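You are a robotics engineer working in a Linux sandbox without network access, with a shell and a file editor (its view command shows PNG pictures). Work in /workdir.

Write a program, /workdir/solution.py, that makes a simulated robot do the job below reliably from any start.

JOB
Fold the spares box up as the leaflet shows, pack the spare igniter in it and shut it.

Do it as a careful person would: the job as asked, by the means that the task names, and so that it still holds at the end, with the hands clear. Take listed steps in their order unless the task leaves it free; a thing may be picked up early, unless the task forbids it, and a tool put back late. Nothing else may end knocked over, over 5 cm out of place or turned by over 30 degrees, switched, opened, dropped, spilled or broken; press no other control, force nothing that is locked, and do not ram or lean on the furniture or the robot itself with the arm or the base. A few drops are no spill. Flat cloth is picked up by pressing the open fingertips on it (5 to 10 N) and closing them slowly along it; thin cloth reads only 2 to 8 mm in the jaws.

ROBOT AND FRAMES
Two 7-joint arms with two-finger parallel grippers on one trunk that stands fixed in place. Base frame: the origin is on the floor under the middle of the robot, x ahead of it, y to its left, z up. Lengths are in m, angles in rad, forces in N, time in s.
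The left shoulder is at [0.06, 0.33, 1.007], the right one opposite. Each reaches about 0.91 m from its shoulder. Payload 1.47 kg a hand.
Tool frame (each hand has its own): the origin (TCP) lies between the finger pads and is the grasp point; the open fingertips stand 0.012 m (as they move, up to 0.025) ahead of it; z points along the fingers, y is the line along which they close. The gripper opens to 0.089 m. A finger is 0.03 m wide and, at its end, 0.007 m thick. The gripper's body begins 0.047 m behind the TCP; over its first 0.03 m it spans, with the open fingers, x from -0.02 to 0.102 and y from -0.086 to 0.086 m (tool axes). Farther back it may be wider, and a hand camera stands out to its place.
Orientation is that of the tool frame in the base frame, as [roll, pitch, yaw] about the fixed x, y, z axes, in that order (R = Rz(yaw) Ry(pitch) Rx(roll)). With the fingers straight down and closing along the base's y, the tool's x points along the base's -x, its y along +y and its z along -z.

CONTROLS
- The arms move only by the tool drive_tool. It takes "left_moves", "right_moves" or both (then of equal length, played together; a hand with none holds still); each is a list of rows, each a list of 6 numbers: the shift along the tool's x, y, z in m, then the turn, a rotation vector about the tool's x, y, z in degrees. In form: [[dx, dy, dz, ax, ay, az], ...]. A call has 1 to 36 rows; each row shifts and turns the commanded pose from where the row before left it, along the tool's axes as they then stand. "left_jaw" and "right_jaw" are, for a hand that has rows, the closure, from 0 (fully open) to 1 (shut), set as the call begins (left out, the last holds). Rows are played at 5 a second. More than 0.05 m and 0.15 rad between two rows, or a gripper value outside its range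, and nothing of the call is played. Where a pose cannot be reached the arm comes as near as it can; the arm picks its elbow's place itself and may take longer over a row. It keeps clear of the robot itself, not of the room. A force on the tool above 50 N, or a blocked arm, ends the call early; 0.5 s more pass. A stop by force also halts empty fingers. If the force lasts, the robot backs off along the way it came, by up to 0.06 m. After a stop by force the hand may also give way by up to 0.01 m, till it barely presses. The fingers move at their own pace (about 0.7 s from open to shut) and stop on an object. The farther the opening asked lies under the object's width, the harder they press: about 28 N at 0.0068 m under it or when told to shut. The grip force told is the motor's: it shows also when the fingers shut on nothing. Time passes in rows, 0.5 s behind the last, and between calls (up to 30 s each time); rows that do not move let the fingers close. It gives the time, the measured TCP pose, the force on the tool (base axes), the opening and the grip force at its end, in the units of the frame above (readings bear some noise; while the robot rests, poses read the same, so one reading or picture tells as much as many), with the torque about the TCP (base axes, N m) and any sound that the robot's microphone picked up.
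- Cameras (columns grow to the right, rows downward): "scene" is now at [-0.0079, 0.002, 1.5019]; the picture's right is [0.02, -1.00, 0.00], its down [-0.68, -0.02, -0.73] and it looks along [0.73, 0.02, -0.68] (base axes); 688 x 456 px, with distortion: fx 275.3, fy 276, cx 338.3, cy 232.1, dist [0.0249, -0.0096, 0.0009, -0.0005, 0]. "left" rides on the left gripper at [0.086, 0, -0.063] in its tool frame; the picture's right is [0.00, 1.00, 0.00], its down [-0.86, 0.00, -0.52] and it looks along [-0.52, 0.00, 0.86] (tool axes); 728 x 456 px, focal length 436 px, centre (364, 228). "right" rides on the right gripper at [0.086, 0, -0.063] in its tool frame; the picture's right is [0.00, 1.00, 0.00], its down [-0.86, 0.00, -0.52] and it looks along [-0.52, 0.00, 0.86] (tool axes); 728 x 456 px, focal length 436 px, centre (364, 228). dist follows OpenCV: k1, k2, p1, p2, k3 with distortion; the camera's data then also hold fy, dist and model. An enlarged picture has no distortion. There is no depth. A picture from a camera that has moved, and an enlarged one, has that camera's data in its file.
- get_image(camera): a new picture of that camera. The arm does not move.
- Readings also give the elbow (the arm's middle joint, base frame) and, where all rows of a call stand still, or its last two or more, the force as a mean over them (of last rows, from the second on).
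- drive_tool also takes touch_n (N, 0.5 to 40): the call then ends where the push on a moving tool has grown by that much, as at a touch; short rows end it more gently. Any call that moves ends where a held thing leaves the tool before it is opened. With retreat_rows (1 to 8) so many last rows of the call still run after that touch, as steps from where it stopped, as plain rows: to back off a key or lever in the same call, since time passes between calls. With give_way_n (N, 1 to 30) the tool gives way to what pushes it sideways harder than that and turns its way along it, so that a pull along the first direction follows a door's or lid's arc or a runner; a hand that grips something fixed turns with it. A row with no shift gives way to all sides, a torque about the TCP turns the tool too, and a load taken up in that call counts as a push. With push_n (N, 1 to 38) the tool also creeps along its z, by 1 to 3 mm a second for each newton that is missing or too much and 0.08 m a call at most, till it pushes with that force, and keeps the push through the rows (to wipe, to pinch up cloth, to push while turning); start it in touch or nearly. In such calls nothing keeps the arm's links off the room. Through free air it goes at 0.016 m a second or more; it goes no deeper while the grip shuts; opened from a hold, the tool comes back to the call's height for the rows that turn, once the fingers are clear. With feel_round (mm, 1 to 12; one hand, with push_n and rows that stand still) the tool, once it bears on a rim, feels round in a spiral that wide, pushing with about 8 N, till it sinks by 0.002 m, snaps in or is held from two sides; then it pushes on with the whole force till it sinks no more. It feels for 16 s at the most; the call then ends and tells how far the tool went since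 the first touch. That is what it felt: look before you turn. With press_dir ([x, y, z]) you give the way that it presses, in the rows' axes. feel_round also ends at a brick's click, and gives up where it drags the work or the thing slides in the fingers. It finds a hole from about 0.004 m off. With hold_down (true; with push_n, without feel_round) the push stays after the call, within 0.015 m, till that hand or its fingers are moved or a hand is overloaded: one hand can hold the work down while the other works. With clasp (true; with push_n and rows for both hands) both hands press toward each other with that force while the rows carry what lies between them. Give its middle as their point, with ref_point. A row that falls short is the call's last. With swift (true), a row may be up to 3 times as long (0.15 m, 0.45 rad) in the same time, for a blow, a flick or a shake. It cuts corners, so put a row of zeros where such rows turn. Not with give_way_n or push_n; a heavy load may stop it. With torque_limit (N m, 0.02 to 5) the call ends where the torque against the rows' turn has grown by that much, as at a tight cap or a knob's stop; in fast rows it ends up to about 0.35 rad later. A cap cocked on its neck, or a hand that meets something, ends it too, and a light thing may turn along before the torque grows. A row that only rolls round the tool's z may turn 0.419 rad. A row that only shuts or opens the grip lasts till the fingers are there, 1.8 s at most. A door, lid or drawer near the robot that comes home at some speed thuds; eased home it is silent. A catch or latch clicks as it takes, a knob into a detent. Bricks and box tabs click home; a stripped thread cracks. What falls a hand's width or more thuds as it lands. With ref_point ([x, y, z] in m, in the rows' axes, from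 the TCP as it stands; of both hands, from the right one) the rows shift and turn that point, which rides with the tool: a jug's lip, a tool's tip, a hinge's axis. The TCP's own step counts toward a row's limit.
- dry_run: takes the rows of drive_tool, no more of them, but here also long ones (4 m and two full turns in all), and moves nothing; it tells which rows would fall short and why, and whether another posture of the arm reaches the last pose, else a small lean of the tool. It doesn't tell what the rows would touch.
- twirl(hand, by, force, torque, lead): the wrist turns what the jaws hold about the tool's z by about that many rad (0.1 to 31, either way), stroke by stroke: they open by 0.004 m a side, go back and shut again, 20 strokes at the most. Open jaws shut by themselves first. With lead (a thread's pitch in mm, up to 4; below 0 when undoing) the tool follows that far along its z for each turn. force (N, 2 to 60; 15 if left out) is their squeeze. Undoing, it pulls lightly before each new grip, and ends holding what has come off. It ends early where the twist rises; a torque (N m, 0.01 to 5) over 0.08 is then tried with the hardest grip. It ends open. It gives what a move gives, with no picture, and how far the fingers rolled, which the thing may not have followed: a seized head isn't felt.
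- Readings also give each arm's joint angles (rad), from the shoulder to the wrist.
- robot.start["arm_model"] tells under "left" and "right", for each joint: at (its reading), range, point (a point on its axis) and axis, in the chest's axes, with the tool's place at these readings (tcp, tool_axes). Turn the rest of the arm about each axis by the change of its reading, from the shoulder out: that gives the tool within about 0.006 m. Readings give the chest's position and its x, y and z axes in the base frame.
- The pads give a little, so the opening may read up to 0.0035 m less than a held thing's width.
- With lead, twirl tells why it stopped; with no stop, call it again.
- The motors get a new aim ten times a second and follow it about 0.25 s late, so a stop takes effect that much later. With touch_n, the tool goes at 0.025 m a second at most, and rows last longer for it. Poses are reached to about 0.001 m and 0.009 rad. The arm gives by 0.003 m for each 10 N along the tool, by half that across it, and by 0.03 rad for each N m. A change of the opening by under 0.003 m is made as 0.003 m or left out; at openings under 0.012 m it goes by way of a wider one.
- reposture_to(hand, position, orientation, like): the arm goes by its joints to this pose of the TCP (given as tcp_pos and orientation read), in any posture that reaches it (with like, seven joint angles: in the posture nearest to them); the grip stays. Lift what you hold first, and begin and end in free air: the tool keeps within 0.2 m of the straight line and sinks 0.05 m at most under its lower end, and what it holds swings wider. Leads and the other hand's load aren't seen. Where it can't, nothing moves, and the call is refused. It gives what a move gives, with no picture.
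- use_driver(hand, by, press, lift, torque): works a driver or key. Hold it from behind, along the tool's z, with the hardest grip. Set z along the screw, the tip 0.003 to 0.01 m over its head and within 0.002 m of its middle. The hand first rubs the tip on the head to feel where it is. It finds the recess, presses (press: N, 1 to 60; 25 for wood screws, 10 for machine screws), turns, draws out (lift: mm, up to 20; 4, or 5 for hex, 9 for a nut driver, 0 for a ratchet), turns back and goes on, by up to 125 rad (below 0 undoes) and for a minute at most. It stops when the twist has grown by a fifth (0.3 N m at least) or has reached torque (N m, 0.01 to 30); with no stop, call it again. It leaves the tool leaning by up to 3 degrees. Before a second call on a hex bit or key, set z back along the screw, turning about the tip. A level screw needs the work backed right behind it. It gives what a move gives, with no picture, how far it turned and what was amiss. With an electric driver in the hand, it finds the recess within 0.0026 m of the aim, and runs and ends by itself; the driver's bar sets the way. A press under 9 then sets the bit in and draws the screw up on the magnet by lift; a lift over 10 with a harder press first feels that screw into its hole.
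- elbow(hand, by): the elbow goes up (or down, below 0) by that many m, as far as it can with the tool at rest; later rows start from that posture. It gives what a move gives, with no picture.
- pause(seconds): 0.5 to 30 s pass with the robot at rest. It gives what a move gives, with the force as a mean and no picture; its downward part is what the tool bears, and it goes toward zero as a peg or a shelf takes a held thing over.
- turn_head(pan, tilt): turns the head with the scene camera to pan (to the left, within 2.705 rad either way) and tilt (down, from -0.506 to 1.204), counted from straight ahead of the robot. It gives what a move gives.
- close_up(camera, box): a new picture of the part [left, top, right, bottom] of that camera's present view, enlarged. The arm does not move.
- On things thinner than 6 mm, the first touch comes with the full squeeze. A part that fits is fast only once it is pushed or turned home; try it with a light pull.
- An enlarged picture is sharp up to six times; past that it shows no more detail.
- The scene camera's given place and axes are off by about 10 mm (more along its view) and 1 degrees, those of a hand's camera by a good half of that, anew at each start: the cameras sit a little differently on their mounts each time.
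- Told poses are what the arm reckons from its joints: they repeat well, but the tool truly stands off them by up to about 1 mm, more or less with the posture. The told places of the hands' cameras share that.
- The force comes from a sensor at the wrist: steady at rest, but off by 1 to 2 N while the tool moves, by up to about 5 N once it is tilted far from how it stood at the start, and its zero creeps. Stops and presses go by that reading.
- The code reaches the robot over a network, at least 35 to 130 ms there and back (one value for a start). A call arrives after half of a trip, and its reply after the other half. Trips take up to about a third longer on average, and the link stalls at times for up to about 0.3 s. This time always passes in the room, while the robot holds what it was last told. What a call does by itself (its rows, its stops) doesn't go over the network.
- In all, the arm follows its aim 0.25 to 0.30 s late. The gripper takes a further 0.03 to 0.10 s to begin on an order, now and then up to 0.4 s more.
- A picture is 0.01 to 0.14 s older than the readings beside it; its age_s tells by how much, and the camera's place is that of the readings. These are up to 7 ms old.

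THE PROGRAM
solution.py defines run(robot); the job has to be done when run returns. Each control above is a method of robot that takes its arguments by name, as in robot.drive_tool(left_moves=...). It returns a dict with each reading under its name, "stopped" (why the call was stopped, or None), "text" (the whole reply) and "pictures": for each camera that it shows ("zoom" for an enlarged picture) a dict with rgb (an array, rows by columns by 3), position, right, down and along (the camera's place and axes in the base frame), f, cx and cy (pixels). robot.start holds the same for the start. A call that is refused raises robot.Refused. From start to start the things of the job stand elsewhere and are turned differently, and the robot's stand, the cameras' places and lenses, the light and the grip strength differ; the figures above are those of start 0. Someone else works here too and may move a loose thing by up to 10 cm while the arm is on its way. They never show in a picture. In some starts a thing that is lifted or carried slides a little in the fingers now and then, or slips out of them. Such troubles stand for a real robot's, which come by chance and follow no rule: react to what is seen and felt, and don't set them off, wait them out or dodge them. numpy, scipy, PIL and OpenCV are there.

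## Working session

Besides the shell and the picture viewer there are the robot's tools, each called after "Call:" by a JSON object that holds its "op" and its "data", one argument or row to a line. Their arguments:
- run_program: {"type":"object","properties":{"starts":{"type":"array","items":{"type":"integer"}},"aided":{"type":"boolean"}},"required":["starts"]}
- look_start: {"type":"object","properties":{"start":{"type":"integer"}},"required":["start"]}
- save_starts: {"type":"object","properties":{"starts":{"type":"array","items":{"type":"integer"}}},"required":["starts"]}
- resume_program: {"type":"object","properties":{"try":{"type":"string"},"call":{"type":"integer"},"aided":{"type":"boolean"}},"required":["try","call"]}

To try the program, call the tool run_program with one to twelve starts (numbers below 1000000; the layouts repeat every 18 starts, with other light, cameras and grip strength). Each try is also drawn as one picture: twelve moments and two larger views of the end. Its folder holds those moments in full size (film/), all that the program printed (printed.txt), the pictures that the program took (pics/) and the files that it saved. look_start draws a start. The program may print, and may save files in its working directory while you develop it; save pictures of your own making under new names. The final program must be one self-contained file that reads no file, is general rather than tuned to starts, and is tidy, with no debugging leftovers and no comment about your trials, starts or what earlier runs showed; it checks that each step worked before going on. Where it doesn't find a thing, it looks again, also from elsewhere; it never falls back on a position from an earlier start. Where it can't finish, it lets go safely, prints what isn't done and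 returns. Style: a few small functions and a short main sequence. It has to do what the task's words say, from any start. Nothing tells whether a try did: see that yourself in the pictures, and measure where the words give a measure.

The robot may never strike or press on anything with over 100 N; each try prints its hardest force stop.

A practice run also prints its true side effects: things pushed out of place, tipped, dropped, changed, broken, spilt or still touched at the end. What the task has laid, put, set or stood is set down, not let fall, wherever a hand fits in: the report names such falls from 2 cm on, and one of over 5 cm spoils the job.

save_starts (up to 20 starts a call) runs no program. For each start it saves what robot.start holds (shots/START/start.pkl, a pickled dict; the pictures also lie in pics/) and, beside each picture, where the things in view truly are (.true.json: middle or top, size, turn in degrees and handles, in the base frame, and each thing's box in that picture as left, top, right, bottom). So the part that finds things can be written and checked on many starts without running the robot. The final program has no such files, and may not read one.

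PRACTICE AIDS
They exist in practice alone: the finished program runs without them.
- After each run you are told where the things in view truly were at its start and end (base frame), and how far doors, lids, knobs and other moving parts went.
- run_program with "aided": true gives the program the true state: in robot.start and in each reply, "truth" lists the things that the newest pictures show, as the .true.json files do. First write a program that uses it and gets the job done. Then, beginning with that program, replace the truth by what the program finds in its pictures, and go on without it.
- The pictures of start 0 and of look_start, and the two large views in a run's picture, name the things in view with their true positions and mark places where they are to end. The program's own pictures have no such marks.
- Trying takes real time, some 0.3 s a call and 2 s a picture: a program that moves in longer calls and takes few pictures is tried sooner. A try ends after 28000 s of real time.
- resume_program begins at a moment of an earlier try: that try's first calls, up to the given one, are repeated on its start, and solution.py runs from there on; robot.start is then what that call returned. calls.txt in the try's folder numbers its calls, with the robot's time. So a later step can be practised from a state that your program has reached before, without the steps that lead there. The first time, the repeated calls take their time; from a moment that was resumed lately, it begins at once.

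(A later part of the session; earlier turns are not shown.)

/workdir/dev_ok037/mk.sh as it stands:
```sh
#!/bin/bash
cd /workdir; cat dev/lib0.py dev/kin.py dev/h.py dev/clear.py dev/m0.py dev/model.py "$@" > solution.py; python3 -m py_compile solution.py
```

```bash
cd /workdir && wc -l src/*.py && cat dev/mk.sh && cat src/a_*.py src/b_*.py
```

```text
  157 src/a_base.py
  220 src/b_vision.py
   43 src/c_plan.py
  255 src/d_robot.py
  195 src/e_setup.py
  307 src/f_fold.py
   78 src/g_main.py
 1255 total
#!/bin/bash
# mk.sh final | dev [extra.py]
cd /workdir; if [ "$1" = final ]; then cat src/[a-g]_*.py > solution.py; else shift; cat src/[a-g]_*.py dev/harness.py "$@" > solution.py; fi; python3 -m py_compile solution.py; wc -l solution.py
"""Fold the spares box as the leaflet shows, pack the spare igniter in it and shut it.

Hand poses are given in the box frame: its origin lies under the middle of the box's floor,
Y points to the lid, X away from the robot and Z up. The "fore" hand works from the front
wall's end of the blank and the "aft" hand from the lid's end. If the lid lies to the robot's
right the frame is mirrored and the hands swap roles. Lengths are in m, angles in degrees.
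"""
import re

import cv2
import numpy as np
from scipy import ndimage, optimize, stats
from scipy.spatial.transform import Rotation

CARD = 0.003                    # thickness of the card
WALL = 0.051                    # height of the folded walls
IGNITER_HEIGHT = 0.026          # of its body
OPEN = 0.0888                   # widest opening of the jaws
SHUT_TIP = 0.025                # from the grasp point to the shut fingertips
REACH = 0.70                    # from a shoulder to an upright hand, seen from above
HOVER = 0.14                    # hands travel this high over the bench
SET_TIME = 12                   # seconds for which a crease is held so that it sets
BENCH_GUESS = 0.75              # first guess of a bench's height, replaced by measurement
POSTURE = [0.0, 0.0, 0.0, 1.8, 0.0, 1.2, 0.0]
UP = np.array([0.0, 0.0, 1.0])


class Trouble(Exception):
    """A step did not go as it should."""


# ---------------------------------------------------------------- geometry

def sin(degrees):
    return np.sin(np.radians(degrees))


def cos(degrees):
    return np.cos(np.radians(degrees))


def unit(vector):
    return np.asarray(vector, float) / np.linalg.norm(vector)


def pose(position=(0, 0, 0), rotation=np.eye(3)):
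    matrix = np.eye(4)
    matrix[:3, :3], matrix[:3, 3] = rotation, position
    return matrix


def shifted(matrix, offset):
    return pose(offset) @ matrix


def turn_about(point, turn):
    """The motion that turns about a point by a rotation vector."""
    rotation = Rotation.from_rotvec(turn, degrees=True).as_matrix()
    return pose(point - rotation @ point, rotation)


def apply(matrix, points):
    return np.asarray(points, float) @ matrix[:3, :3].T + matrix[:3, 3]


def twist(start, end):
    """Shift and rotation vector that lead from one pose to another, in the first one's axes."""
    step = np.linalg.inv(start) @ end
    return step[:3, 3], Rotation.from_matrix(step[:3, :3]).as_rotvec(degrees=True)


def between(start, end, share):
    shift, turn = twist(start, end)
    return start @ pose(share * shift) @ turn_about(np.zeros(3), share * turn)


def tip_length(opening):
    return np.interp(opening, [0.03, 0.05, 0.07, OPEN], [SHUT_TIP, 0.023, 0.019, 0.012])


def tool(tip, lean=(0, 0), camera=(1, 0), opening=0.0):
    """A hand with its fingertips at tip, its wrist leaning toward +X and +Y by lean."""
    z = -unit([*np.tan(np.radians(lean)), 1])
    y = unit(np.cross(z, [*camera, 0]))
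    return pose(tip - tip_length(opening) * z, np.c_[np.cross(y, z), y, z])


def pad(tip, side, lean, camera, opening=OPEN):
    """An open hand with the inner edge of one fingertip, the one toward side, at tip."""
    hand = tool(tip, lean, camera, opening)
    across = hand[:3, 1]
    return shifted(hand, -opening / 2 * across * np.sign(across @ side))


# ---------------------------------------------------------------- the blank

def cut_panels():
    """name: (parent, point on the hinge, outward direction, outline), in mm on the flat blank."""
    def strip(half, start, end):
        return [(half, start), (half, end), (-half, end), (-half, start)]

    def both(half):
        return half + [(-x, y) for x, y in reversed(half)]

    inner = [(83.7, -121), (81.1, -167.5), (65, -167.5), (65, -170.5), (30, -170.5), (30, -167.5)]
    wing = [(82, 231.5), (123, 215.6), (123, 165), (116, 150), (106.2, 135), (96.5, 125), (82, 117)]
    panels = {
        "floor": (None, (0, 0), (0, 1), strip(86.5, -66.5, 66.5)),
        "front": ("floor", (0, -66.5), (0, -1), strip(87.8, -66.5, -115)),
        "top": ("front", (0, -115), (0, -1), strip(85.5, -115, -121)),
        "inner": ("top", (0, -121), (0, -1), both(inner)),
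        "back": ("floor", (0, 66.5), (0, 1), strip(87.1, 66.5, 115)),
        "lid": ("back", (0, 115), (0, 1), strip(83.5, 115, 238)),
        "flap": ("lid", (0, 238), (0, 1), both([(77.7, 238), (66.3, 279)])),
    }
    for s, name in ((-1, "near"), (1, "far")):
        side = [(86.5, -63), (134.5, -63), (134.5, 63), (86.5, 63)]
        panels[f"{name} side"] = ("floor", (86.5 * s, 0), (s, 0), [(s * x, y) for x, y in side])
        panels[f"{name} wing"] = ("lid", (82 * s, 0), (s, 0), [(s * x, y) for x, y in wing])
        for e, end, far in ((-1, "front", 123), (1, "back", 117)):
            ear = [(89.7, 63), (132.7, 63), (132.7, far - 20), (122.6, far), (89.7, far)]
            panels[f"{name} {end} ear"] = (f"{name} side", (0, 63 * e), (0, e),
                                           [(s * x, e * y) for x, y in ear])
    return panels


def along_outline(corners, spacing=7):
    """Points (m) round a panel's lower and upper face."""
    ends = np.array(corners + corners[:1], float)
    ring = np.vstack([np.linspace(a, b, int(np.linalg.norm(b - a) / spacing) + 1, endpoint=False)
                      for a, b in zip(ends, ends[1:])]) / 1000
    return [np.c_[ring, np.full(len(ring), z)] for z in (0, CARD)]


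PANELS = cut_panels()
FACES = {name: along_outline(panel[3]) for name, panel in PANELS.items()}


def folded(angles):
    """How each panel has moved from its place on the flat blank, given the creases' angles."""
    frames = {None: np.eye(4)}
    for name, (parent, point, out, _) in PANELS.items():
        frames[name] = frames[parent]
        if angles.get(name):
            hinge = np.r_[np.array(point) / 1000, CARD / 2]
            turn = angles[name] * np.array([out[1], -out[0], 0])
            frames[name] = frames[parent] @ turn_about(hinge, turn)
    return frames


def box_faces(box, angles):
    frames = folded(angles)
    return [apply(box @ frames[name], face) for name in PANELS for face in FACES[name]]


def nudged(box, x, y, yaw, z=0.0):
    return shifted(turn_about(box[:3, 3], yaw * UP) @ box, [x, y, z])


# ---------------------------------------------------------------- seeing

MAP_CORNER = np.array([0.1, -0.8])
MAP_CELLS = (1000, 1600)


def to_cells(places):
    return (np.asarray(places)[..., :2] - MAP_CORNER) * 1000


def to_places(cells):
    return np.asarray(cells) / 1000 + MAP_CORNER


def morph(mask, operation, size):
    return cv2.morphologyEx(mask.astype("u1"), operation, np.ones((size, size), "u1")) > 0


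def depth_in(mask):
    return cv2.distanceTransform(mask.astype("u1"), cv2.DIST_L2, cv2.DIST_MASK_PRECISE)


def sample(image, cells):
    return ndimage.map_coordinates(image, np.transpose(cells), float, order=1, mode="nearest")


def camera_of(picture):
    return pose(picture["position"], np.c_[picture["right"], picture["down"], picture["along"]])


class View:
    """A picture laid flat on the bench as a map of 1 mm cells, sorted by colour."""

    def __init__(self, picture, level, correction=np.eye(4)):
        self.camera = camera = correction @ camera_of(picture)
        self.eye, self.level = camera[:3, 3], level
        lens = np.array([[picture["f"], 0, picture["cx"]], [0, picture["f"], picture["cy"]], [0, 0, 1]])
        grid = np.c_[[0, 0.001, 0], [0.001, 0, 0], np.r_[MAP_CORNER, level] - self.eye]
        flat = cv2.warpPerspective(picture["rgb"], lens @ camera[:3, :3].T @ grid, MAP_CELLS[::-1],
                                   flags=cv2.INTER_LINEAR | cv2.WARP_INVERSE_MAP)
        red, green, blue = cv2.split(cv2.GaussianBlur(flat.astype("f4"), (0, 0), 1))
        self.card = morph((red > green + 1) & (red > 1.25 * blue + 3), cv2.MORPH_CLOSE, 7)
        self.mat = morph((green > 1.38 * red + 2) & (green > 1.05 * blue), cv2.MORPH_OPEN, 5) & ~self.card
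        self.blue = (blue > 1.12 * green + 3) & (blue > 1.3 * red)
        other = morph(~self.card & ~self.mat, cv2.MORPH_OPEN, 5)
        self.plain = ~morph(other, cv2.MORPH_DILATE, 7)
        self.outside = cv2.GaussianBlur(depth_in(~self.card) - depth_in(~self.mat), (0, 0), 1.2)

    def cells(self, points):
        """Where points in space show on the map."""
        rays = points - self.eye
        return to_cells(self.eye + rays * (self.level - self.eye[2]) / rays[..., 2:])

    def point(self, cell, height):
        """The point at that height over the bench that shows in a cell."""
        ray = np.r_[to_places(cell), self.level] - self.eye
        return self.eye + ray * (1 + height / ray[2])

    def shape(self, faces):
        mask = np.zeros(MAP_CELLS, "u1")
        for face in faces:
            cv2.fillPoly(mask, [np.round(self.cells(face)[:, ::-1] * 16).astype("i4")], 1, shift=4)
        return morph(mask, cv2.MORPH_CLOSE, 7)

    def rim(self, faces):
        """Which of the faces' points lie on their outline and are not hidden."""
        edge = ~morph(self.shape(faces), cv2.MORPH_ERODE, 3) & self.plain
        cells = np.clip(np.round(self.cells(np.vstack(faces))), 0, np.array(MAP_CELLS) - 1).astype(int)
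        return edge[cells[:, 0], cells[:, 1]]

    def agreement(self, faces):
        """Card less mat under the faces, in square mm."""
        shape = self.shape(faces)
        return np.count_nonzero(shape & self.card) - np.count_nonzero(shape & self.mat)

    def misses(self, faces):
        """How far (mm) the faces' outline lies from the card's, point by point."""
        return sample(self.outside, self.cells(np.vstack(faces)[self.rim(faces)]))


def fit_outline(views, faces_of, spread):
    """The changes, each about as large as its spread, that lay a model on the card in all views."""
    change = np.zeros(len(spread))
    for tolerance in (8, 4, 2, 1.5):
        rims = [view.rim(faces) for view, faces in zip(views, faces_of(change * spread))]

        def errors(change):
            miss = np.hstack([sample(view.outside, view.cells(np.vstack(faces)[rim]))
                              for view, faces, rim in zip(views, faces_of(change * spread), rims)])
            return np.r_[np.sign(miss) * tolerance * np.sqrt(np.log1p((miss / tolerance) ** 2)), 3 * change]

        change = optimize.least_squares(errors, change, ftol=1e-4, max_nfev=20).x
    return change * spread


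def search_box(view, box, angles, turns):
    """The box's rough place anywhere on the map, trying it turned by each of turns."""
    def coarse(mask):
        return cv2.resize(mask.astype("f4"), None, fx=0.25, fy=0.25, interpolation=cv2.INTER_AREA)

    evidence = coarse(view.card) - coarse(view.mat)
    found = []
    for turn in turns:
        trial = nudged(box, 0, 0, turn)
        shape = coarse(view.shape(box_faces(trial, angles)))
        left, top, width, height = cv2.boundingRect((shape > 0).astype("u1"))
        score = cv2.filter2D(evidence, -1, shape[top:top + height, left:left + width],
                             anchor=(0, 0), borderType=cv2.BORDER_CONSTANT)
        row, column = np.unravel_index(score.argmax(), score.shape)
        found.append((score.max(), shifted(trial, [0.004 * (row - top), 0.004 * (column - left), 0])))
    return max(found, key=lambda entry: entry[0])[1]


def fit_box(view, box, angles, rise=0.0):
    """The box's place and the angles of its bent creases, refined, and the share of outline that fits."""
    names = [name for name in angles if angles[name]]

    def state(change):
        bent = {name: angles[name] + by for name, by in zip(names, change[4:])}
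        return nudged(box, *change[:4]), {**angles, **bent}

    spread = np.r_[0.02, 0.02, 5, rise, [6] * len(names)]
    box, angles = state(fit_outline([view], lambda change: [box_faces(*state(change))], spread))
    miss = view.misses(box_faces(box, angles))
    return box, angles, np.count_nonzero(np.abs(miss) < 3) / max(len(miss), 80)


def slip(camera, change):
    """The small motion (shift, then turn) given in a camera's own axes."""
    return camera @ turn_about(np.zeros(3), change[3:]) @ pose(change[:3]) @ np.linalg.inv(camera)


def align_cameras(hand_views, scene_view, box):
    """The flat blank's true place, and the motion that corrects the scene camera, which sees it at box.

    The hand's camera has seen the blank from opposite sides, which cancels the error of its mount.
    """
    start = search_box(hand_views[0], box, {}, [0])

    def from_hand(change):
        return [box_faces(slip(view.camera, change[4:]) @ nudged(start, *change[:4]), {}) for view in hand_views]

    def from_scene(change):
        return [box_faces(slip(scene_view.camera, change) @ box, {})]

    change = fit_outline(hand_views, from_hand, np.r_[0.03, 0.03, 5, 0.03, [0.004] * 3, [0.5] * 3])
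    true_box = nudged(start, *change[:4])
    change = fit_outline([scene_view], from_scene, np.r_[[0.02] * 3, [1.5] * 3])
    return true_box, true_box @ np.linalg.inv(slip(scene_view.camera, change) @ box)


def igniter_cells(view):
    """The hull of the blue patch that is most like the igniter in size."""
    blue = morph(view.blue, cv2.MORPH_CLOSE, 15).astype("u1")
    hulls = map(cv2.convexHull, cv2.findContours(blue, cv2.RETR_EXTERNAL, cv2.CHAIN_APPROX_SIMPLE)[0])
    hulls = [hull for hull in hulls if 95 < max(cv2.minAreaRect(hull)[1]) < 190 and cv2.contourArea(hull) > 3000]
    return min(hulls, key=lambda hull: abs(cv2.contourArea(hull) - 7000), default=None)


def igniter_in(view):
    """The igniter's place on the bench, its x axis along its length, or None."""
    hull = igniter_cells(view)
    if hull is None:
        return None
    corners = cv2.boxPoints(cv2.minAreaRect(hull))[:, ::-1]
    dx, dy = max(corners[1] - corners[0], corners[2] - corners[1], key=np.linalg.norm)
    moments = cv2.moments(hull)
    middle = view.point(np.array([moments["m01"], moments["m10"]]) / moments["m00"], IGNITER_HEIGHT / 2)
    return pose([*middle[:2], view.level], Rotation.from_euler("z", np.arctan2(dy, dx)).as_matrix())


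class Bench:
    """The bench's front edge and the free room on it."""

    def __init__(self, view, box):
        free = (view.mat | view.card).astype("u1")
        hull = igniter_cells(view)
        if hull is not None:
            free |= morph(cv2.fillConvexPoly(np.zeros_like(free), hull, 1), cv2.MORPH_DILATE, 25)
        parts = ndimage.label(morph(morph(free, cv2.MORPH_CLOSE, 21), cv2.MORPH_OPEN, 25))[0]
        top = parts == parts[tuple(to_cells(box[:3, 3]).astype(int))]
        columns = np.flatnonzero(top.any(axis=0))[::10]
        x, y = to_places(np.c_[top[:, columns].argmax(axis=0), columns]).T
        self.slope, self.front = stats.siegelslopes(x, y)
        self.distance = (depth_in(top) - depth_in(~top)) / 1000
        self.view = view

    def room(self, places):
        return sample(self.distance, to_cells(places))

    def stand(self, y, mirrored):
        """The box square to the front edge at y, with its near side hanging over that edge."""
        square = turn_about(np.zeros(3), -np.degrees(np.arctan(self.slope)) * UP)
        place = pose([self.front + self.slope * y, y, self.view.level]) @ square @ pose([0.105, 0, 0])
        return place @ np.diag([1, -1 if mirrored else 1, 1, 1])


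def measure_creases(view, box, angles, creases):
    """The angles at which the named creases cover the card best, staying near those expected."""
    found = dict(angles)
    for name in 2 * creases:
        found[name] = max(np.r_[0:140:10, angles[name]], key=lambda angle: (
            view.agreement(box_faces(box, {**found, name: angle})) - 8 * abs(angle - angles[name])))
    return found


def locate_box(view, box, angles, creases):
    """Like fit_box, but it measures the named creases afresh and finds a box that was moved."""
    fits = []
    for searching in (False, True):
        start = search_box(view, box, angles, range(-40, 41, 4)) if searching else box
        fit = fit_box(view, start, angles)
        if creases:
            fit = fit_box(view, fit[0], measure_creases(view, fit[0], angles, creases))
        fits.append(fit)
        if fit[2] > 0.8:
            break
    return max(fits, key=lambda fit: fit[2])
```

```bash
cd /workdir && cat src/c_*.py src/d_*.py
```

```text
# ---------------------------------------------------------------- choosing places

def spare_reach(side, places):
    """How much reach the left (1) or right (-1) arm has left at these places."""
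    return REACH - np.linalg.norm(np.asarray(places)[..., :2] - [0.06, 0.33 * side], axis=-1)


def choose_stand(bench, box):
    """Where to fold the box: between the shoulders, in reach of both arms and with room on all sides."""
    mirrored = box[1, 1] < 0
    fore_side = 1 if mirrored else -1
    swept = [[0, -0.21, 0], [0, 0.25, 0], [0.15, -0.12, 0], [0.2, -0.015, 0], [0.25, 0.05, 0], [0.14, 0.25, 0]]

    def merit(stand):
        room = bench.room(apply(stand, swept))
        reach = np.r_[spare_reach(fore_side, apply(stand, [[0.13, -0.014, 0]])),
                      spare_reach(-fore_side, apply(stand, [[0.13, 0.1, 0], [0, -0.064, 0]]))]
        return (np.minimum(room, 0.03).sum() + np.minimum(reach, 0.04).sum() + 5 * np.minimum(reach, 0.01).sum()
                - 0.08 * abs(stand[1, 3] + 0.03 * fore_side))

    return max((bench.stand(y, mirrored) for y in np.arange(-0.3, 0.3, 0.005)), key=merit)


def choose_spot(bench, near, sides, boxes, stand=None):
    """A free spot for the igniter near a place, within reach of the arms on the given sides.

    It is clear of the blank at each of boxes and, given a stand, beyond the room
    that the fore hand needs there.
    """
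    spots = np.mgrid[0.2:0.9:0.01, -0.7:0.7:0.01, :1].reshape(3, -1).T
    taken = np.any([bench.view.shape(box_faces(box, {})) for box in boxes], axis=0)
    from_blank = depth_in(~taken) / 1000
    margins = [spare_reach(side, spots) for side in sides]
    for end in (spots + [0.045, 0, 0], spots - [0.045, 0, 0]):
        margins += [bench.room(end) - 0.035, sample(from_blank, to_cells(end)) - 0.035]
    margins.append(bench.room(spots + [0.11, 0, 0]) - 0.02)
    if stand is not None:
        x, y, _ = apply(np.linalg.inv(stand), spots).T
        margins.append(np.maximum(-0.27 - y, np.minimum(x - 0.24, -0.15 - y)))
    merit = np.minimum(np.min(margins, axis=0), 0.025) - 0.03 * np.linalg.norm(spots[:, :2] - near[:2], axis=1)
    return np.r_[spots[merit.argmax(), :2], bench.view.level]


# ---------------------------------------------------------------- the robot

class Hand:
    """One arm. Its poses and forces are in the box frame, all but measured() and target."""

    def __init__(self, job, name, side):
        self.job, self.name, self.side = job, name, side
        self.target = self.measured()
        self.holds = False

    def told(self, key):
        return self.job.reading[f"{self.name}_{key}"]

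    def measured(self):
        return pose(self.told("tcp_pos"), Rotation.from_euler("xyz", self.told("orientation")).as_matrix())

    def at(self):
        return self.job.to_box(self.measured())

    def aim(self):
        return self.job.to_box(self.target)

    def force(self):
        return self.job.box[:3, :3].T @ self.told("contact_force")

    def tip(self, side=(0, 0, 0)):
        """The middle between the fingertips or, given a side, the inner edge of the one there."""
        hand, opening = self.at(), self.told("opening")
        return apply(hand, [0, opening / 2 * np.sign(hand[:3, 1] @ side), tip_length(opening)])

    def go(self, way, opening=None, **options):
        return self.job.go({self: way}, {} if opening is None else {self: opening}, **options)

    def shift(self, offset, **options):
        return self.go(shifted(self.aim(), offset), **options)

    def grip(self, opening):
        """Set the jaws and tell how far open they end up."""
        self.go(self.aim(), opening)
        if opening == 0:
            self.go(self.aim(), opening)
            self.holds = self.told("opening") > 0.001
        return self.told("opening")

    def check_hold(self):
        if self.holds and self.told("opening") < 0.001:
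            self.holds = False
            raise Trouble(f"the {self.name} hand lost its hold")

    def touch(self, depth=0.03, force=2):
        """Go down until the hand, or what it holds, meets something."""
        if not self.shift(-depth * UP, touch_n=force, step=0.002):
            raise Trouble(f"the {self.name} hand felt nothing under it")

    def bear(self, wanted, tries=5):
        """Creep until the work pushes back on the hand with the wanted force."""
        for _ in range(tries):
            excess = self.force() - wanted
            if np.linalg.norm(excess) < 2.5:
                break
            self.shift(np.clip(excess * [0.0003, 0.0003, 0.0004], -0.006, 0.006), step=0.003)

    def over(self, work):
        """The waiting place for a working pose: high up and on the hand's own side of the box."""
        x, y, z = work[:3, 3]
        y = min(y, -0.09) if self is self.job.fore else max(y, 0.11)
        return pose([x, y, max(z, HOVER)], work[:3, :3])

    def way_to(self, goal):
        """A way to a pose that crosses the bench at its front, clear of what stands farther back."""
        ends = self.target, self.job.to_base(goal)
        if abs(ends[0][1, 3] - ends[1][1, 3]) < 0.1:
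            return [goal]
        lane = self.job.stand[0, 3] + 0.02
        return [self.job.to_box(shifted(end, [min(0, lane - end[0, 3]), 0, 0])) for end in ends] + [goal]

    def home(self):
        return self.job.to_box(tool([0.36, 0.46 * self.side, self.job.box[2, 3] + 0.26]))

    def untwist(self):
        """From near its home, bring the arm there with the elbow up and the wrist straight."""
        home = self.job.to_base(self.home())
        self.job.call("reposture_to", hand=self.name, position=home[:3, 3].tolist(), like=POSTURE,
                      orientation=Rotation.from_matrix(home[:3, :3]).as_euler("xyz").tolist())
        self.target = self.measured()

    def view(self):
        picture = self.job.robot.get_image(camera=self.name)["pictures"][self.name]
        return View(picture, self.job.box[2, 3])

    def lean_to_reach(self, place):
        """How the wrist has to lean (base frame) for the fingers to get to a place."""
        shoulder = unit([0.06, 0.33 * self.side] - place[:2])
        return np.clip(200 * (0.02 - spare_reach(self.side, place)), 0, 25) * shoulder


def steeply(low, high):
    """A pose on the way between two others that makes the low end of the way steep."""
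    return shifted(between(low, high, 0.3), 0.4 * (high[2, 3] - low[2, 3]) * UP)


def sweep(way, step, turn):
    """Poses through the ways of all hands in step, none more than step or turn from the last."""
    paths = [[poses[0]] for poses in way]
    for leg in range(1, max(map(len, way))):
        ends = [(path[-1], poses[min(leg, len(poses) - 1)]) for path, poses in zip(paths, way)]
        lengths = np.linalg.norm([twist(*pair) for pair in ends], axis=2) / [step, turn]
        count = max(1, int(np.ceil(lengths.max() - 1e-6)))
        for path, pair in zip(paths, ends):
            path += [between(*pair, k / count) for k in range(1, count + 1)]
    return paths


class Job:
    """The robot, and what it knows of the box."""

    def __init__(self, robot):
        self.robot, self.reading = robot, robot.start
        self.left, self.right = self.hands = Hand(self, "left", 1), Hand(self, "right", -1)
        self.fore, self.aft = self.right, self.left
        self.box = self.stand = pose([0.55, 0, BENCH_GUESS])
        self.angles = dict.fromkeys(PANELS, 0)
        self.scene = robot.start["pictures"]["scene"]
        self.correction = np.eye(4)
        self.bench = self.spot = None
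        self.clicks = 0

    def mirror(self):
        return np.diag([1, np.sign(np.linalg.det(self.box)), 1, 1])

    def to_base(self, hand_pose):
        return self.box @ hand_pose @ self.mirror()

    def to_box(self, hand_pose):
        return np.linalg.inv(self.box) @ hand_pose @ self.mirror()

    def call(self, control, **arguments):
        try:
            self.reading = getattr(self.robot, control)(**arguments)
        except self.robot.Refused as refusal:
            raise Trouble(f"{control} was refused: {refusal}") from refusal
        self.clicks += self.reading["text"].count("click")

    def wait(self, seconds):
        self.call("pause", seconds=seconds)

    def go(self, ways, openings=None, step=0.04, turn=7, **options):
        """Drive hands together, each through its poses. Tells whether a touch ended the move."""
        for hand, opening in (openings or {}).items():
            options[f"{hand.name}_jaw"] = 0.0 if opening >= OPEN else 1 - opening / 0.094
            hand.holds = False
        ways = {hand: [*map(self.to_base, np.reshape(way, (-1, 4, 4)))] for hand, way in ways.items()}
        hitches = 0
        while any(ways.values()):
            aims = {hand: [hand.target] for hand in self.hands}
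            paths = dict(zip(ways, sweep([aims[hand] + way for hand, way in ways.items()], step, turn)))
            played = self.play({hand: path[:37] for hand, path in paths.items()}, options)
            ways = {hand: path[played + 1:] for hand, path in paths.items()}
            stopped = self.reading["stopped"] or ""
            hitches += bool(stopped) or "out of reach" in self.reading["text"]
            if "left the tool" in stopped and hitches < 4:
                ways = {**aims, **{hand: path[played:] for hand, path in paths.items()}}
            elif "limit" in stopped or "block" in stopped or hitches >= 4:
                raise Trouble(stopped or "an arm cannot reach the work")
            elif stopped:
                return True
        return False

    def play(self, paths, options):
        """One call of the robot. Notes where the hands now aim and tells how many rows were played."""
        rows = {f"{hand.name}_moves": [np.hstack(twist(a, b)).tolist() for a, b in zip(path, path[1:])]
                for hand, path in paths.items()}
        self.call("drive_tool", **rows, **options)
        text = self.reading["text"]
        last = re.search(r"(?:stopped in|as the arm can:) row (\d+)", f"{self.reading['stopped']} {text}")
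        played = int(last[1]) if last else max(map(len, rows.values()))
        for hand, path in paths.items():
            hand.target = path[played]
        for hand in self.hands:
            if self.reading["stopped"] or f"{hand.name} hand out of reach" in text:
                hand.target = hand.measured()
        for hand in self.hands:
            hand.check_hold()
        return played

    def lower(self, ways):
        """Take hands down where nothing should be in their way."""
        if self.go(ways, step=0.01, touch_n=8):
            raise Trouble("a hand came down on something")

    def leave(self, *hands):
        """Take hands up out of the work."""
        self.go({hand: [steeply(hand.aim(), hand.over(hand.aim())), hand.over(hand.aim())]
                 for hand in hands or self.hands}, step=0.03)

    def go_home(self):
        self.go({hand: shifted(hand.aim(), max(0, 0.22 - hand.aim()[2, 3]) * UP) for hand in self.hands})
        self.go({hand: hand.way_to(hand.home()) for hand in self.hands})

    def arrive(self, poses, openings):
        """Bring hands to their working poses from above, following the box if it has been moved."""
        for _ in range(3):
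            self.go({hand: hand.over(work) for hand, work in poses.items()}, openings)
            before = self.box
            self.look()
            shift, turn = twist(before, self.box)
            if np.linalg.norm(shift) < 0.012 and abs(turn[2]) < 3:
                self.lower({hand: [hand.over(work), steeply(work, hand.over(work)), work]
                            for hand, work in poses.items()})
                return
        raise Trouble("the box does not stay in its place")

    def view(self, middle, half):
        """The scene camera's enlarged view of the square of that half width round a point."""
        corners = middle + half * np.array([[1, 1, 0], [1, -1, 0], [-1, 1, 0], [-1, -1, 0]])
        rays = apply(np.linalg.inv(self.correction @ camera_of(self.scene)), corners)
        pixels = self.scene["f"] * rays[:, :2] / rays[:, 2:] + [self.scene["cx"], self.scene["cy"]]
        pixels = np.clip(pixels, 0, self.scene["rgb"].shape[1::-1])
        frame = [int(edge) for edge in (*pixels.min(axis=0), *pixels.max(axis=0))]
        picture = self.robot.close_up(camera="scene", box=frame)["pictures"]["zoom"]
        return View(picture, self.box[2, 3], self.correction)

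    def survey(self):
        return self.view(np.array([0.75, 0.05, self.box[2, 3]]), 0.5)

    def views(self, middle, half):
        """Ever more searching looks: close up, at the whole bench with the hands away, from the hands."""
        yield self.view(middle, half)
        yield self.survey()
        self.go_home()
        yield self.survey()
        for hand in self.hands:
            hand.go(self.to_box(tool([0.42, 0.18 * hand.side, self.box[2, 3] + 0.36], (-35, 0))))
            view = hand.view()
            hand.go(hand.home())
            yield view

    def look(self, *creases):
        """Find where the box stands now, and measure the angles of the named creases."""
        for view in self.views(apply(self.box, [0, 0.05, 0.03]), 0.26):
            box, angles, share = locate_box(view, self.box, self.angles, creases)
            if share > 0.7:
                self.box = box
                self.angles.update({name: angles[name] for name in creases})
                return
        raise Trouble("the box is not to be seen")

    def find_igniter(self, near):
        for view in self.views(near, 0.2):
            igniter = igniter_in(view)
            if igniter is not None:
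                return igniter
        raise Trouble("the igniter is not to be seen")
```

```bash
cd /workdir && cat src/e_*.py
```

```text
# ---------------------------------------------------------------- getting ready

def clear_the_view(job):
    """Take both arms aside into a posture that suits the work, and face the bench."""
    for hand in job.hands:
        hand.go(pose(hand.home()[:3, 3], hand.aim()[:3, :3]), OPEN)
        hand.untwist()
    job.call("turn_head", pan=0.0, tilt=0.92)
    job.scene = job.robot.get_image(camera="scene")["pictures"]["scene"]


def find_blank(job):
    """Find the flat blank, and from the way it lies give the hands their roles."""
    for view in job.views(job.box[:3, 3] + [0.2, 0, 0], 0.5):
        box, _, share = fit_box(view, search_box(view, job.box, {}, range(0, 360, 4)), {}, rise=0.05)
        if share > 0.5:
            job.box = box @ np.diag([np.sign(box[0, 0]), 1, 1, 1])
            job.fore, job.aft = (job.right, job.left) if job.box[1, 1] > 0 else (job.left, job.right)
            return
    raise Trouble("the blank is not to be seen")


def calibrate(job):
    """Correct the scene camera by looking at the blank with a hand's camera from two sides."""
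    for _ in range(3):
        x, y, z = apply(job.box, [0, 0.05, 0])
        hand = job.left if y > 0 else job.right
        views = []
        for facing, ahead in ((1, 0.04), (1, 0.18), (-1, -0.12)):
            tip = [min(x, 0.5), y + ahead, z + 0.27]
            hand.go([job.to_box(tool(tip, camera=camera, opening=OPEN))
                     for camera in ([(1, 0)] if facing < 0 else []) + [(0, facing)]], OPEN)
            views.append(hand.view())
        job.go_home()
        scene = job.view(np.array([x, y, z]), 0.26)
        box, _, share = fit_box(scene, job.box, {}, rise=0.03)
        if share > 0.5 and np.linalg.norm(box[:2, 3] - job.box[:2, 3]) < 0.015:
            job.box, correction = align_cameras(views, scene, box)
            job.correction = correction @ job.correction
            return
        find_blank(job)
    raise Trouble("the blank did not lie still")


def pressing(job, hand, along, height):
    """A shut hand over a place on the blank's middle line."""
    tip = apply(job.box, [0, along, height])
    return job.to_box(tool(tip, hand.lean_to_reach(tip), (0, hand.side)))


def feel_level(job):
    """Touch the blank to learn the bench's true height."""
    hand = job.left if job.box[1, 3] > 0 else job.right
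    job.arrive({hand: pressing(job, hand, 0, 0.04)}, {hand: 0})
    hand.touch(0.08)
    corners = apply(hand.at(), [[x, y, SHUT_TIP] for x in (-0.015, 0.015) for y in (-0.006, 0.006)])
    rise = pose((corners[:, 2].min() - CARD + 0.001) * UP)
    job.box, job.correction = rise @ job.box, rise @ job.correction
    job.go_home()
    job.look()


def off_stand(job):
    """How far the box is from its stand, as a multiple of what is good enough."""
    shift, turn = twist(job.stand, job.box)
    return max(abs(shift[0]) / 0.005, abs(shift[1]) / 0.012, abs(turn[2]) / 2)


def drag(job):
    """Press on the blank near both its ends and slide it a hand's width, at most, toward its stand."""
    def outermost(*choices):
        on_bench = job.bench.room(apply(job.box, [[0, along, 0] for along in choices])) > 0.02
        return choices[on_bench.argmax()]

    places = {job.aft: outermost(0.25, 0.18, 0.09),
              job.fore: 0 if job.angles["front"] else outermost(-0.135, -0.09, 0)}
    job.arrive({hand: pressing(job, hand, along, 0.02) for hand, along in places.items()},
               dict.fromkeys(job.hands, 0))
    for hand in job.hands:
        hand.touch()
    for hand in job.hands:
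        hand.bear(10 * UP, tries=3)
    tips = [hand.tip() for hand in job.hands]
    share = min(1.12, 0.11 / np.linalg.norm(apply(job.stand, tips) - apply(job.box, tips), axis=1).max())
    moves = [np.linalg.inv(job.box) @ between(job.box, job.stand, part) for part in np.linspace(0, share, 4)]
    job.go({hand: [move @ hand.aim() for move in moves] for hand in job.hands}, step=0.005, turn=3, touch_n=20)
    job.box = between(job.box, job.stand, 0.85 * share)
    job.go({hand: shifted(hand.at(), 0.02 * UP) for hand in job.hands}, step=0.006)
    job.leave()


def drag_to_stand(job):
    for _ in range(20):
        if off_stand(job) < 1:
            return
        drag(job)
        job.look()
    raise Trouble("the blank would not slide to its stand")


def alike(one, other):
    """Whether two places of the igniter are the same, as far as the fingers care."""
    return np.linalg.norm(one[:2, 3] - other[:2, 3]) < 0.015 and abs(one[:2, 0] @ other[:2, 0]) > cos(12)


def grasp_of(job, hand, igniter):
    """The hand's pose round the igniter, turned and tilted so that its bulk has room."""
    place, length = igniter[:3, 3], igniter[:2, 0]
    outward = unit(place[:2] - [0.06, 0.33 * hand.side])
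    bulk = [[0.108, 0, -0.07], [0, 0.08, -0.05], [0, -0.08, -0.05], [-0.05, 0, -0.25]]
    options = []
    for camera in (length, -length):
        for tilt in (0, 15, 30) if camera @ outward > -0.4 else ():
            grasp = tool(place + (0.008 + 0.015 * sin(tilt)) * UP,
                         hand.lean_to_reach(place) - tilt * camera, camera, 0.044)
            room = np.minimum(job.bench.room(apply(grasp, bulk)), 0.025).sum()
            options.append((room + 0.005 * camera @ outward - 0.0004 * tilt, job.to_box(grasp)))
    return max(options, key=lambda option: option[0])[1]


def pick_igniter(job, hand, igniter):
    """Take the igniter by its long sides, making sure from close above that it still lies there."""
    for _ in range(6):
        grasp = grasp_of(job, hand, igniter)
        hand.go(hand.way_to(shifted(grasp, 0.1 * UP)), 0.075)
        hand.go(shifted(grasp, 0.045 * UP), step=0.02)
        seen = igniter_in(hand.view())
        if seen is not None and alike(seen, igniter):
            if not hand.go(grasp, touch_n=4, step=0.005) and 0.028 < hand.grip(0) < 0.055:
                return
            hand.grip(0.075)
            seen = None
        hand.go(shifted(grasp, 0.1 * UP), step=0.02)
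        if seen is None:
            job.go_home()
            seen = job.find_igniter(igniter[:3, 3])
        igniter = seen
    raise Trouble("the fingers did not get round the igniter")


def holding(hand, tip):
    """The hand's pose that holds the igniter level, with its length along X."""
    return tool(tip, (-np.degrees(np.arcsin(hand.aim()[2, 0])), 0), opening=0.044)


def carry_igniter(hand, way):
    """Carry the igniter along the way and set it down. If it lands on something, take it back."""
    hand.shift(0.03 * UP, step=0.015)
    way = [hand.aim(), *hand.way_to(way[0]), *way[1:]]
    for poses in (way, way[::-1]):
        hand.go(poses, step=0.025, turn=5)
        held = hand.told("opening")
        if held < 0.025:
            raise Trouble("the igniter slipped from the fingers")
        hand.touch(0.08, 4)
        if hand.tip()[2] < 0.035:
            break
    hand.grip(held + 0.018)
    hand.shift(0.1 * UP, step=0.02)


def park_igniter(job):
    """Put the igniter where it is out of the way and the fore hand can fetch it."""
    boxes = [between(job.box, job.stand, share) for share in np.linspace(0, 1, 6)]
    spot = np.array([0.6, -0.15, job.box[2, 3]])
    for _ in range(6):
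        igniter = job.find_igniter(spot)
        place = igniter[:3, 3]
        spot = choose_spot(job.bench, place, [job.fore.side], boxes, job.stand)
        if alike(igniter, pose(spot)):
            return place
        hand = job.fore
        if spare_reach(job.fore.side, place) < min(0, spare_reach(job.aft.side, place)):
            hand = job.aft
            spot = choose_spot(job.bench, place, [1, -1], [job.box])
        try:
            pick_igniter(job, hand, igniter)
            carry_igniter(hand, [job.to_box(holding(hand, spot + 0.04 * UP))])
        except Trouble:
            let_go(job)
        job.go_home()
    raise Trouble("the igniter could not be put aside")


def let_go(job):
    """Put down or release whatever the hands have, and draw them back a little."""
    for hand in job.hands:
        opening = hand.told("opening")
        if hand.holds:
            if opening > 0.028:
                hand.shift(-0.08 * UP, touch_n=2, step=0.004)
            hand.grip(min(opening + 0.025, OPEN))
    job.go({hand: hand.at() @ pose(-0.04 * UP) for hand in job.hands}, step=0.01)
```

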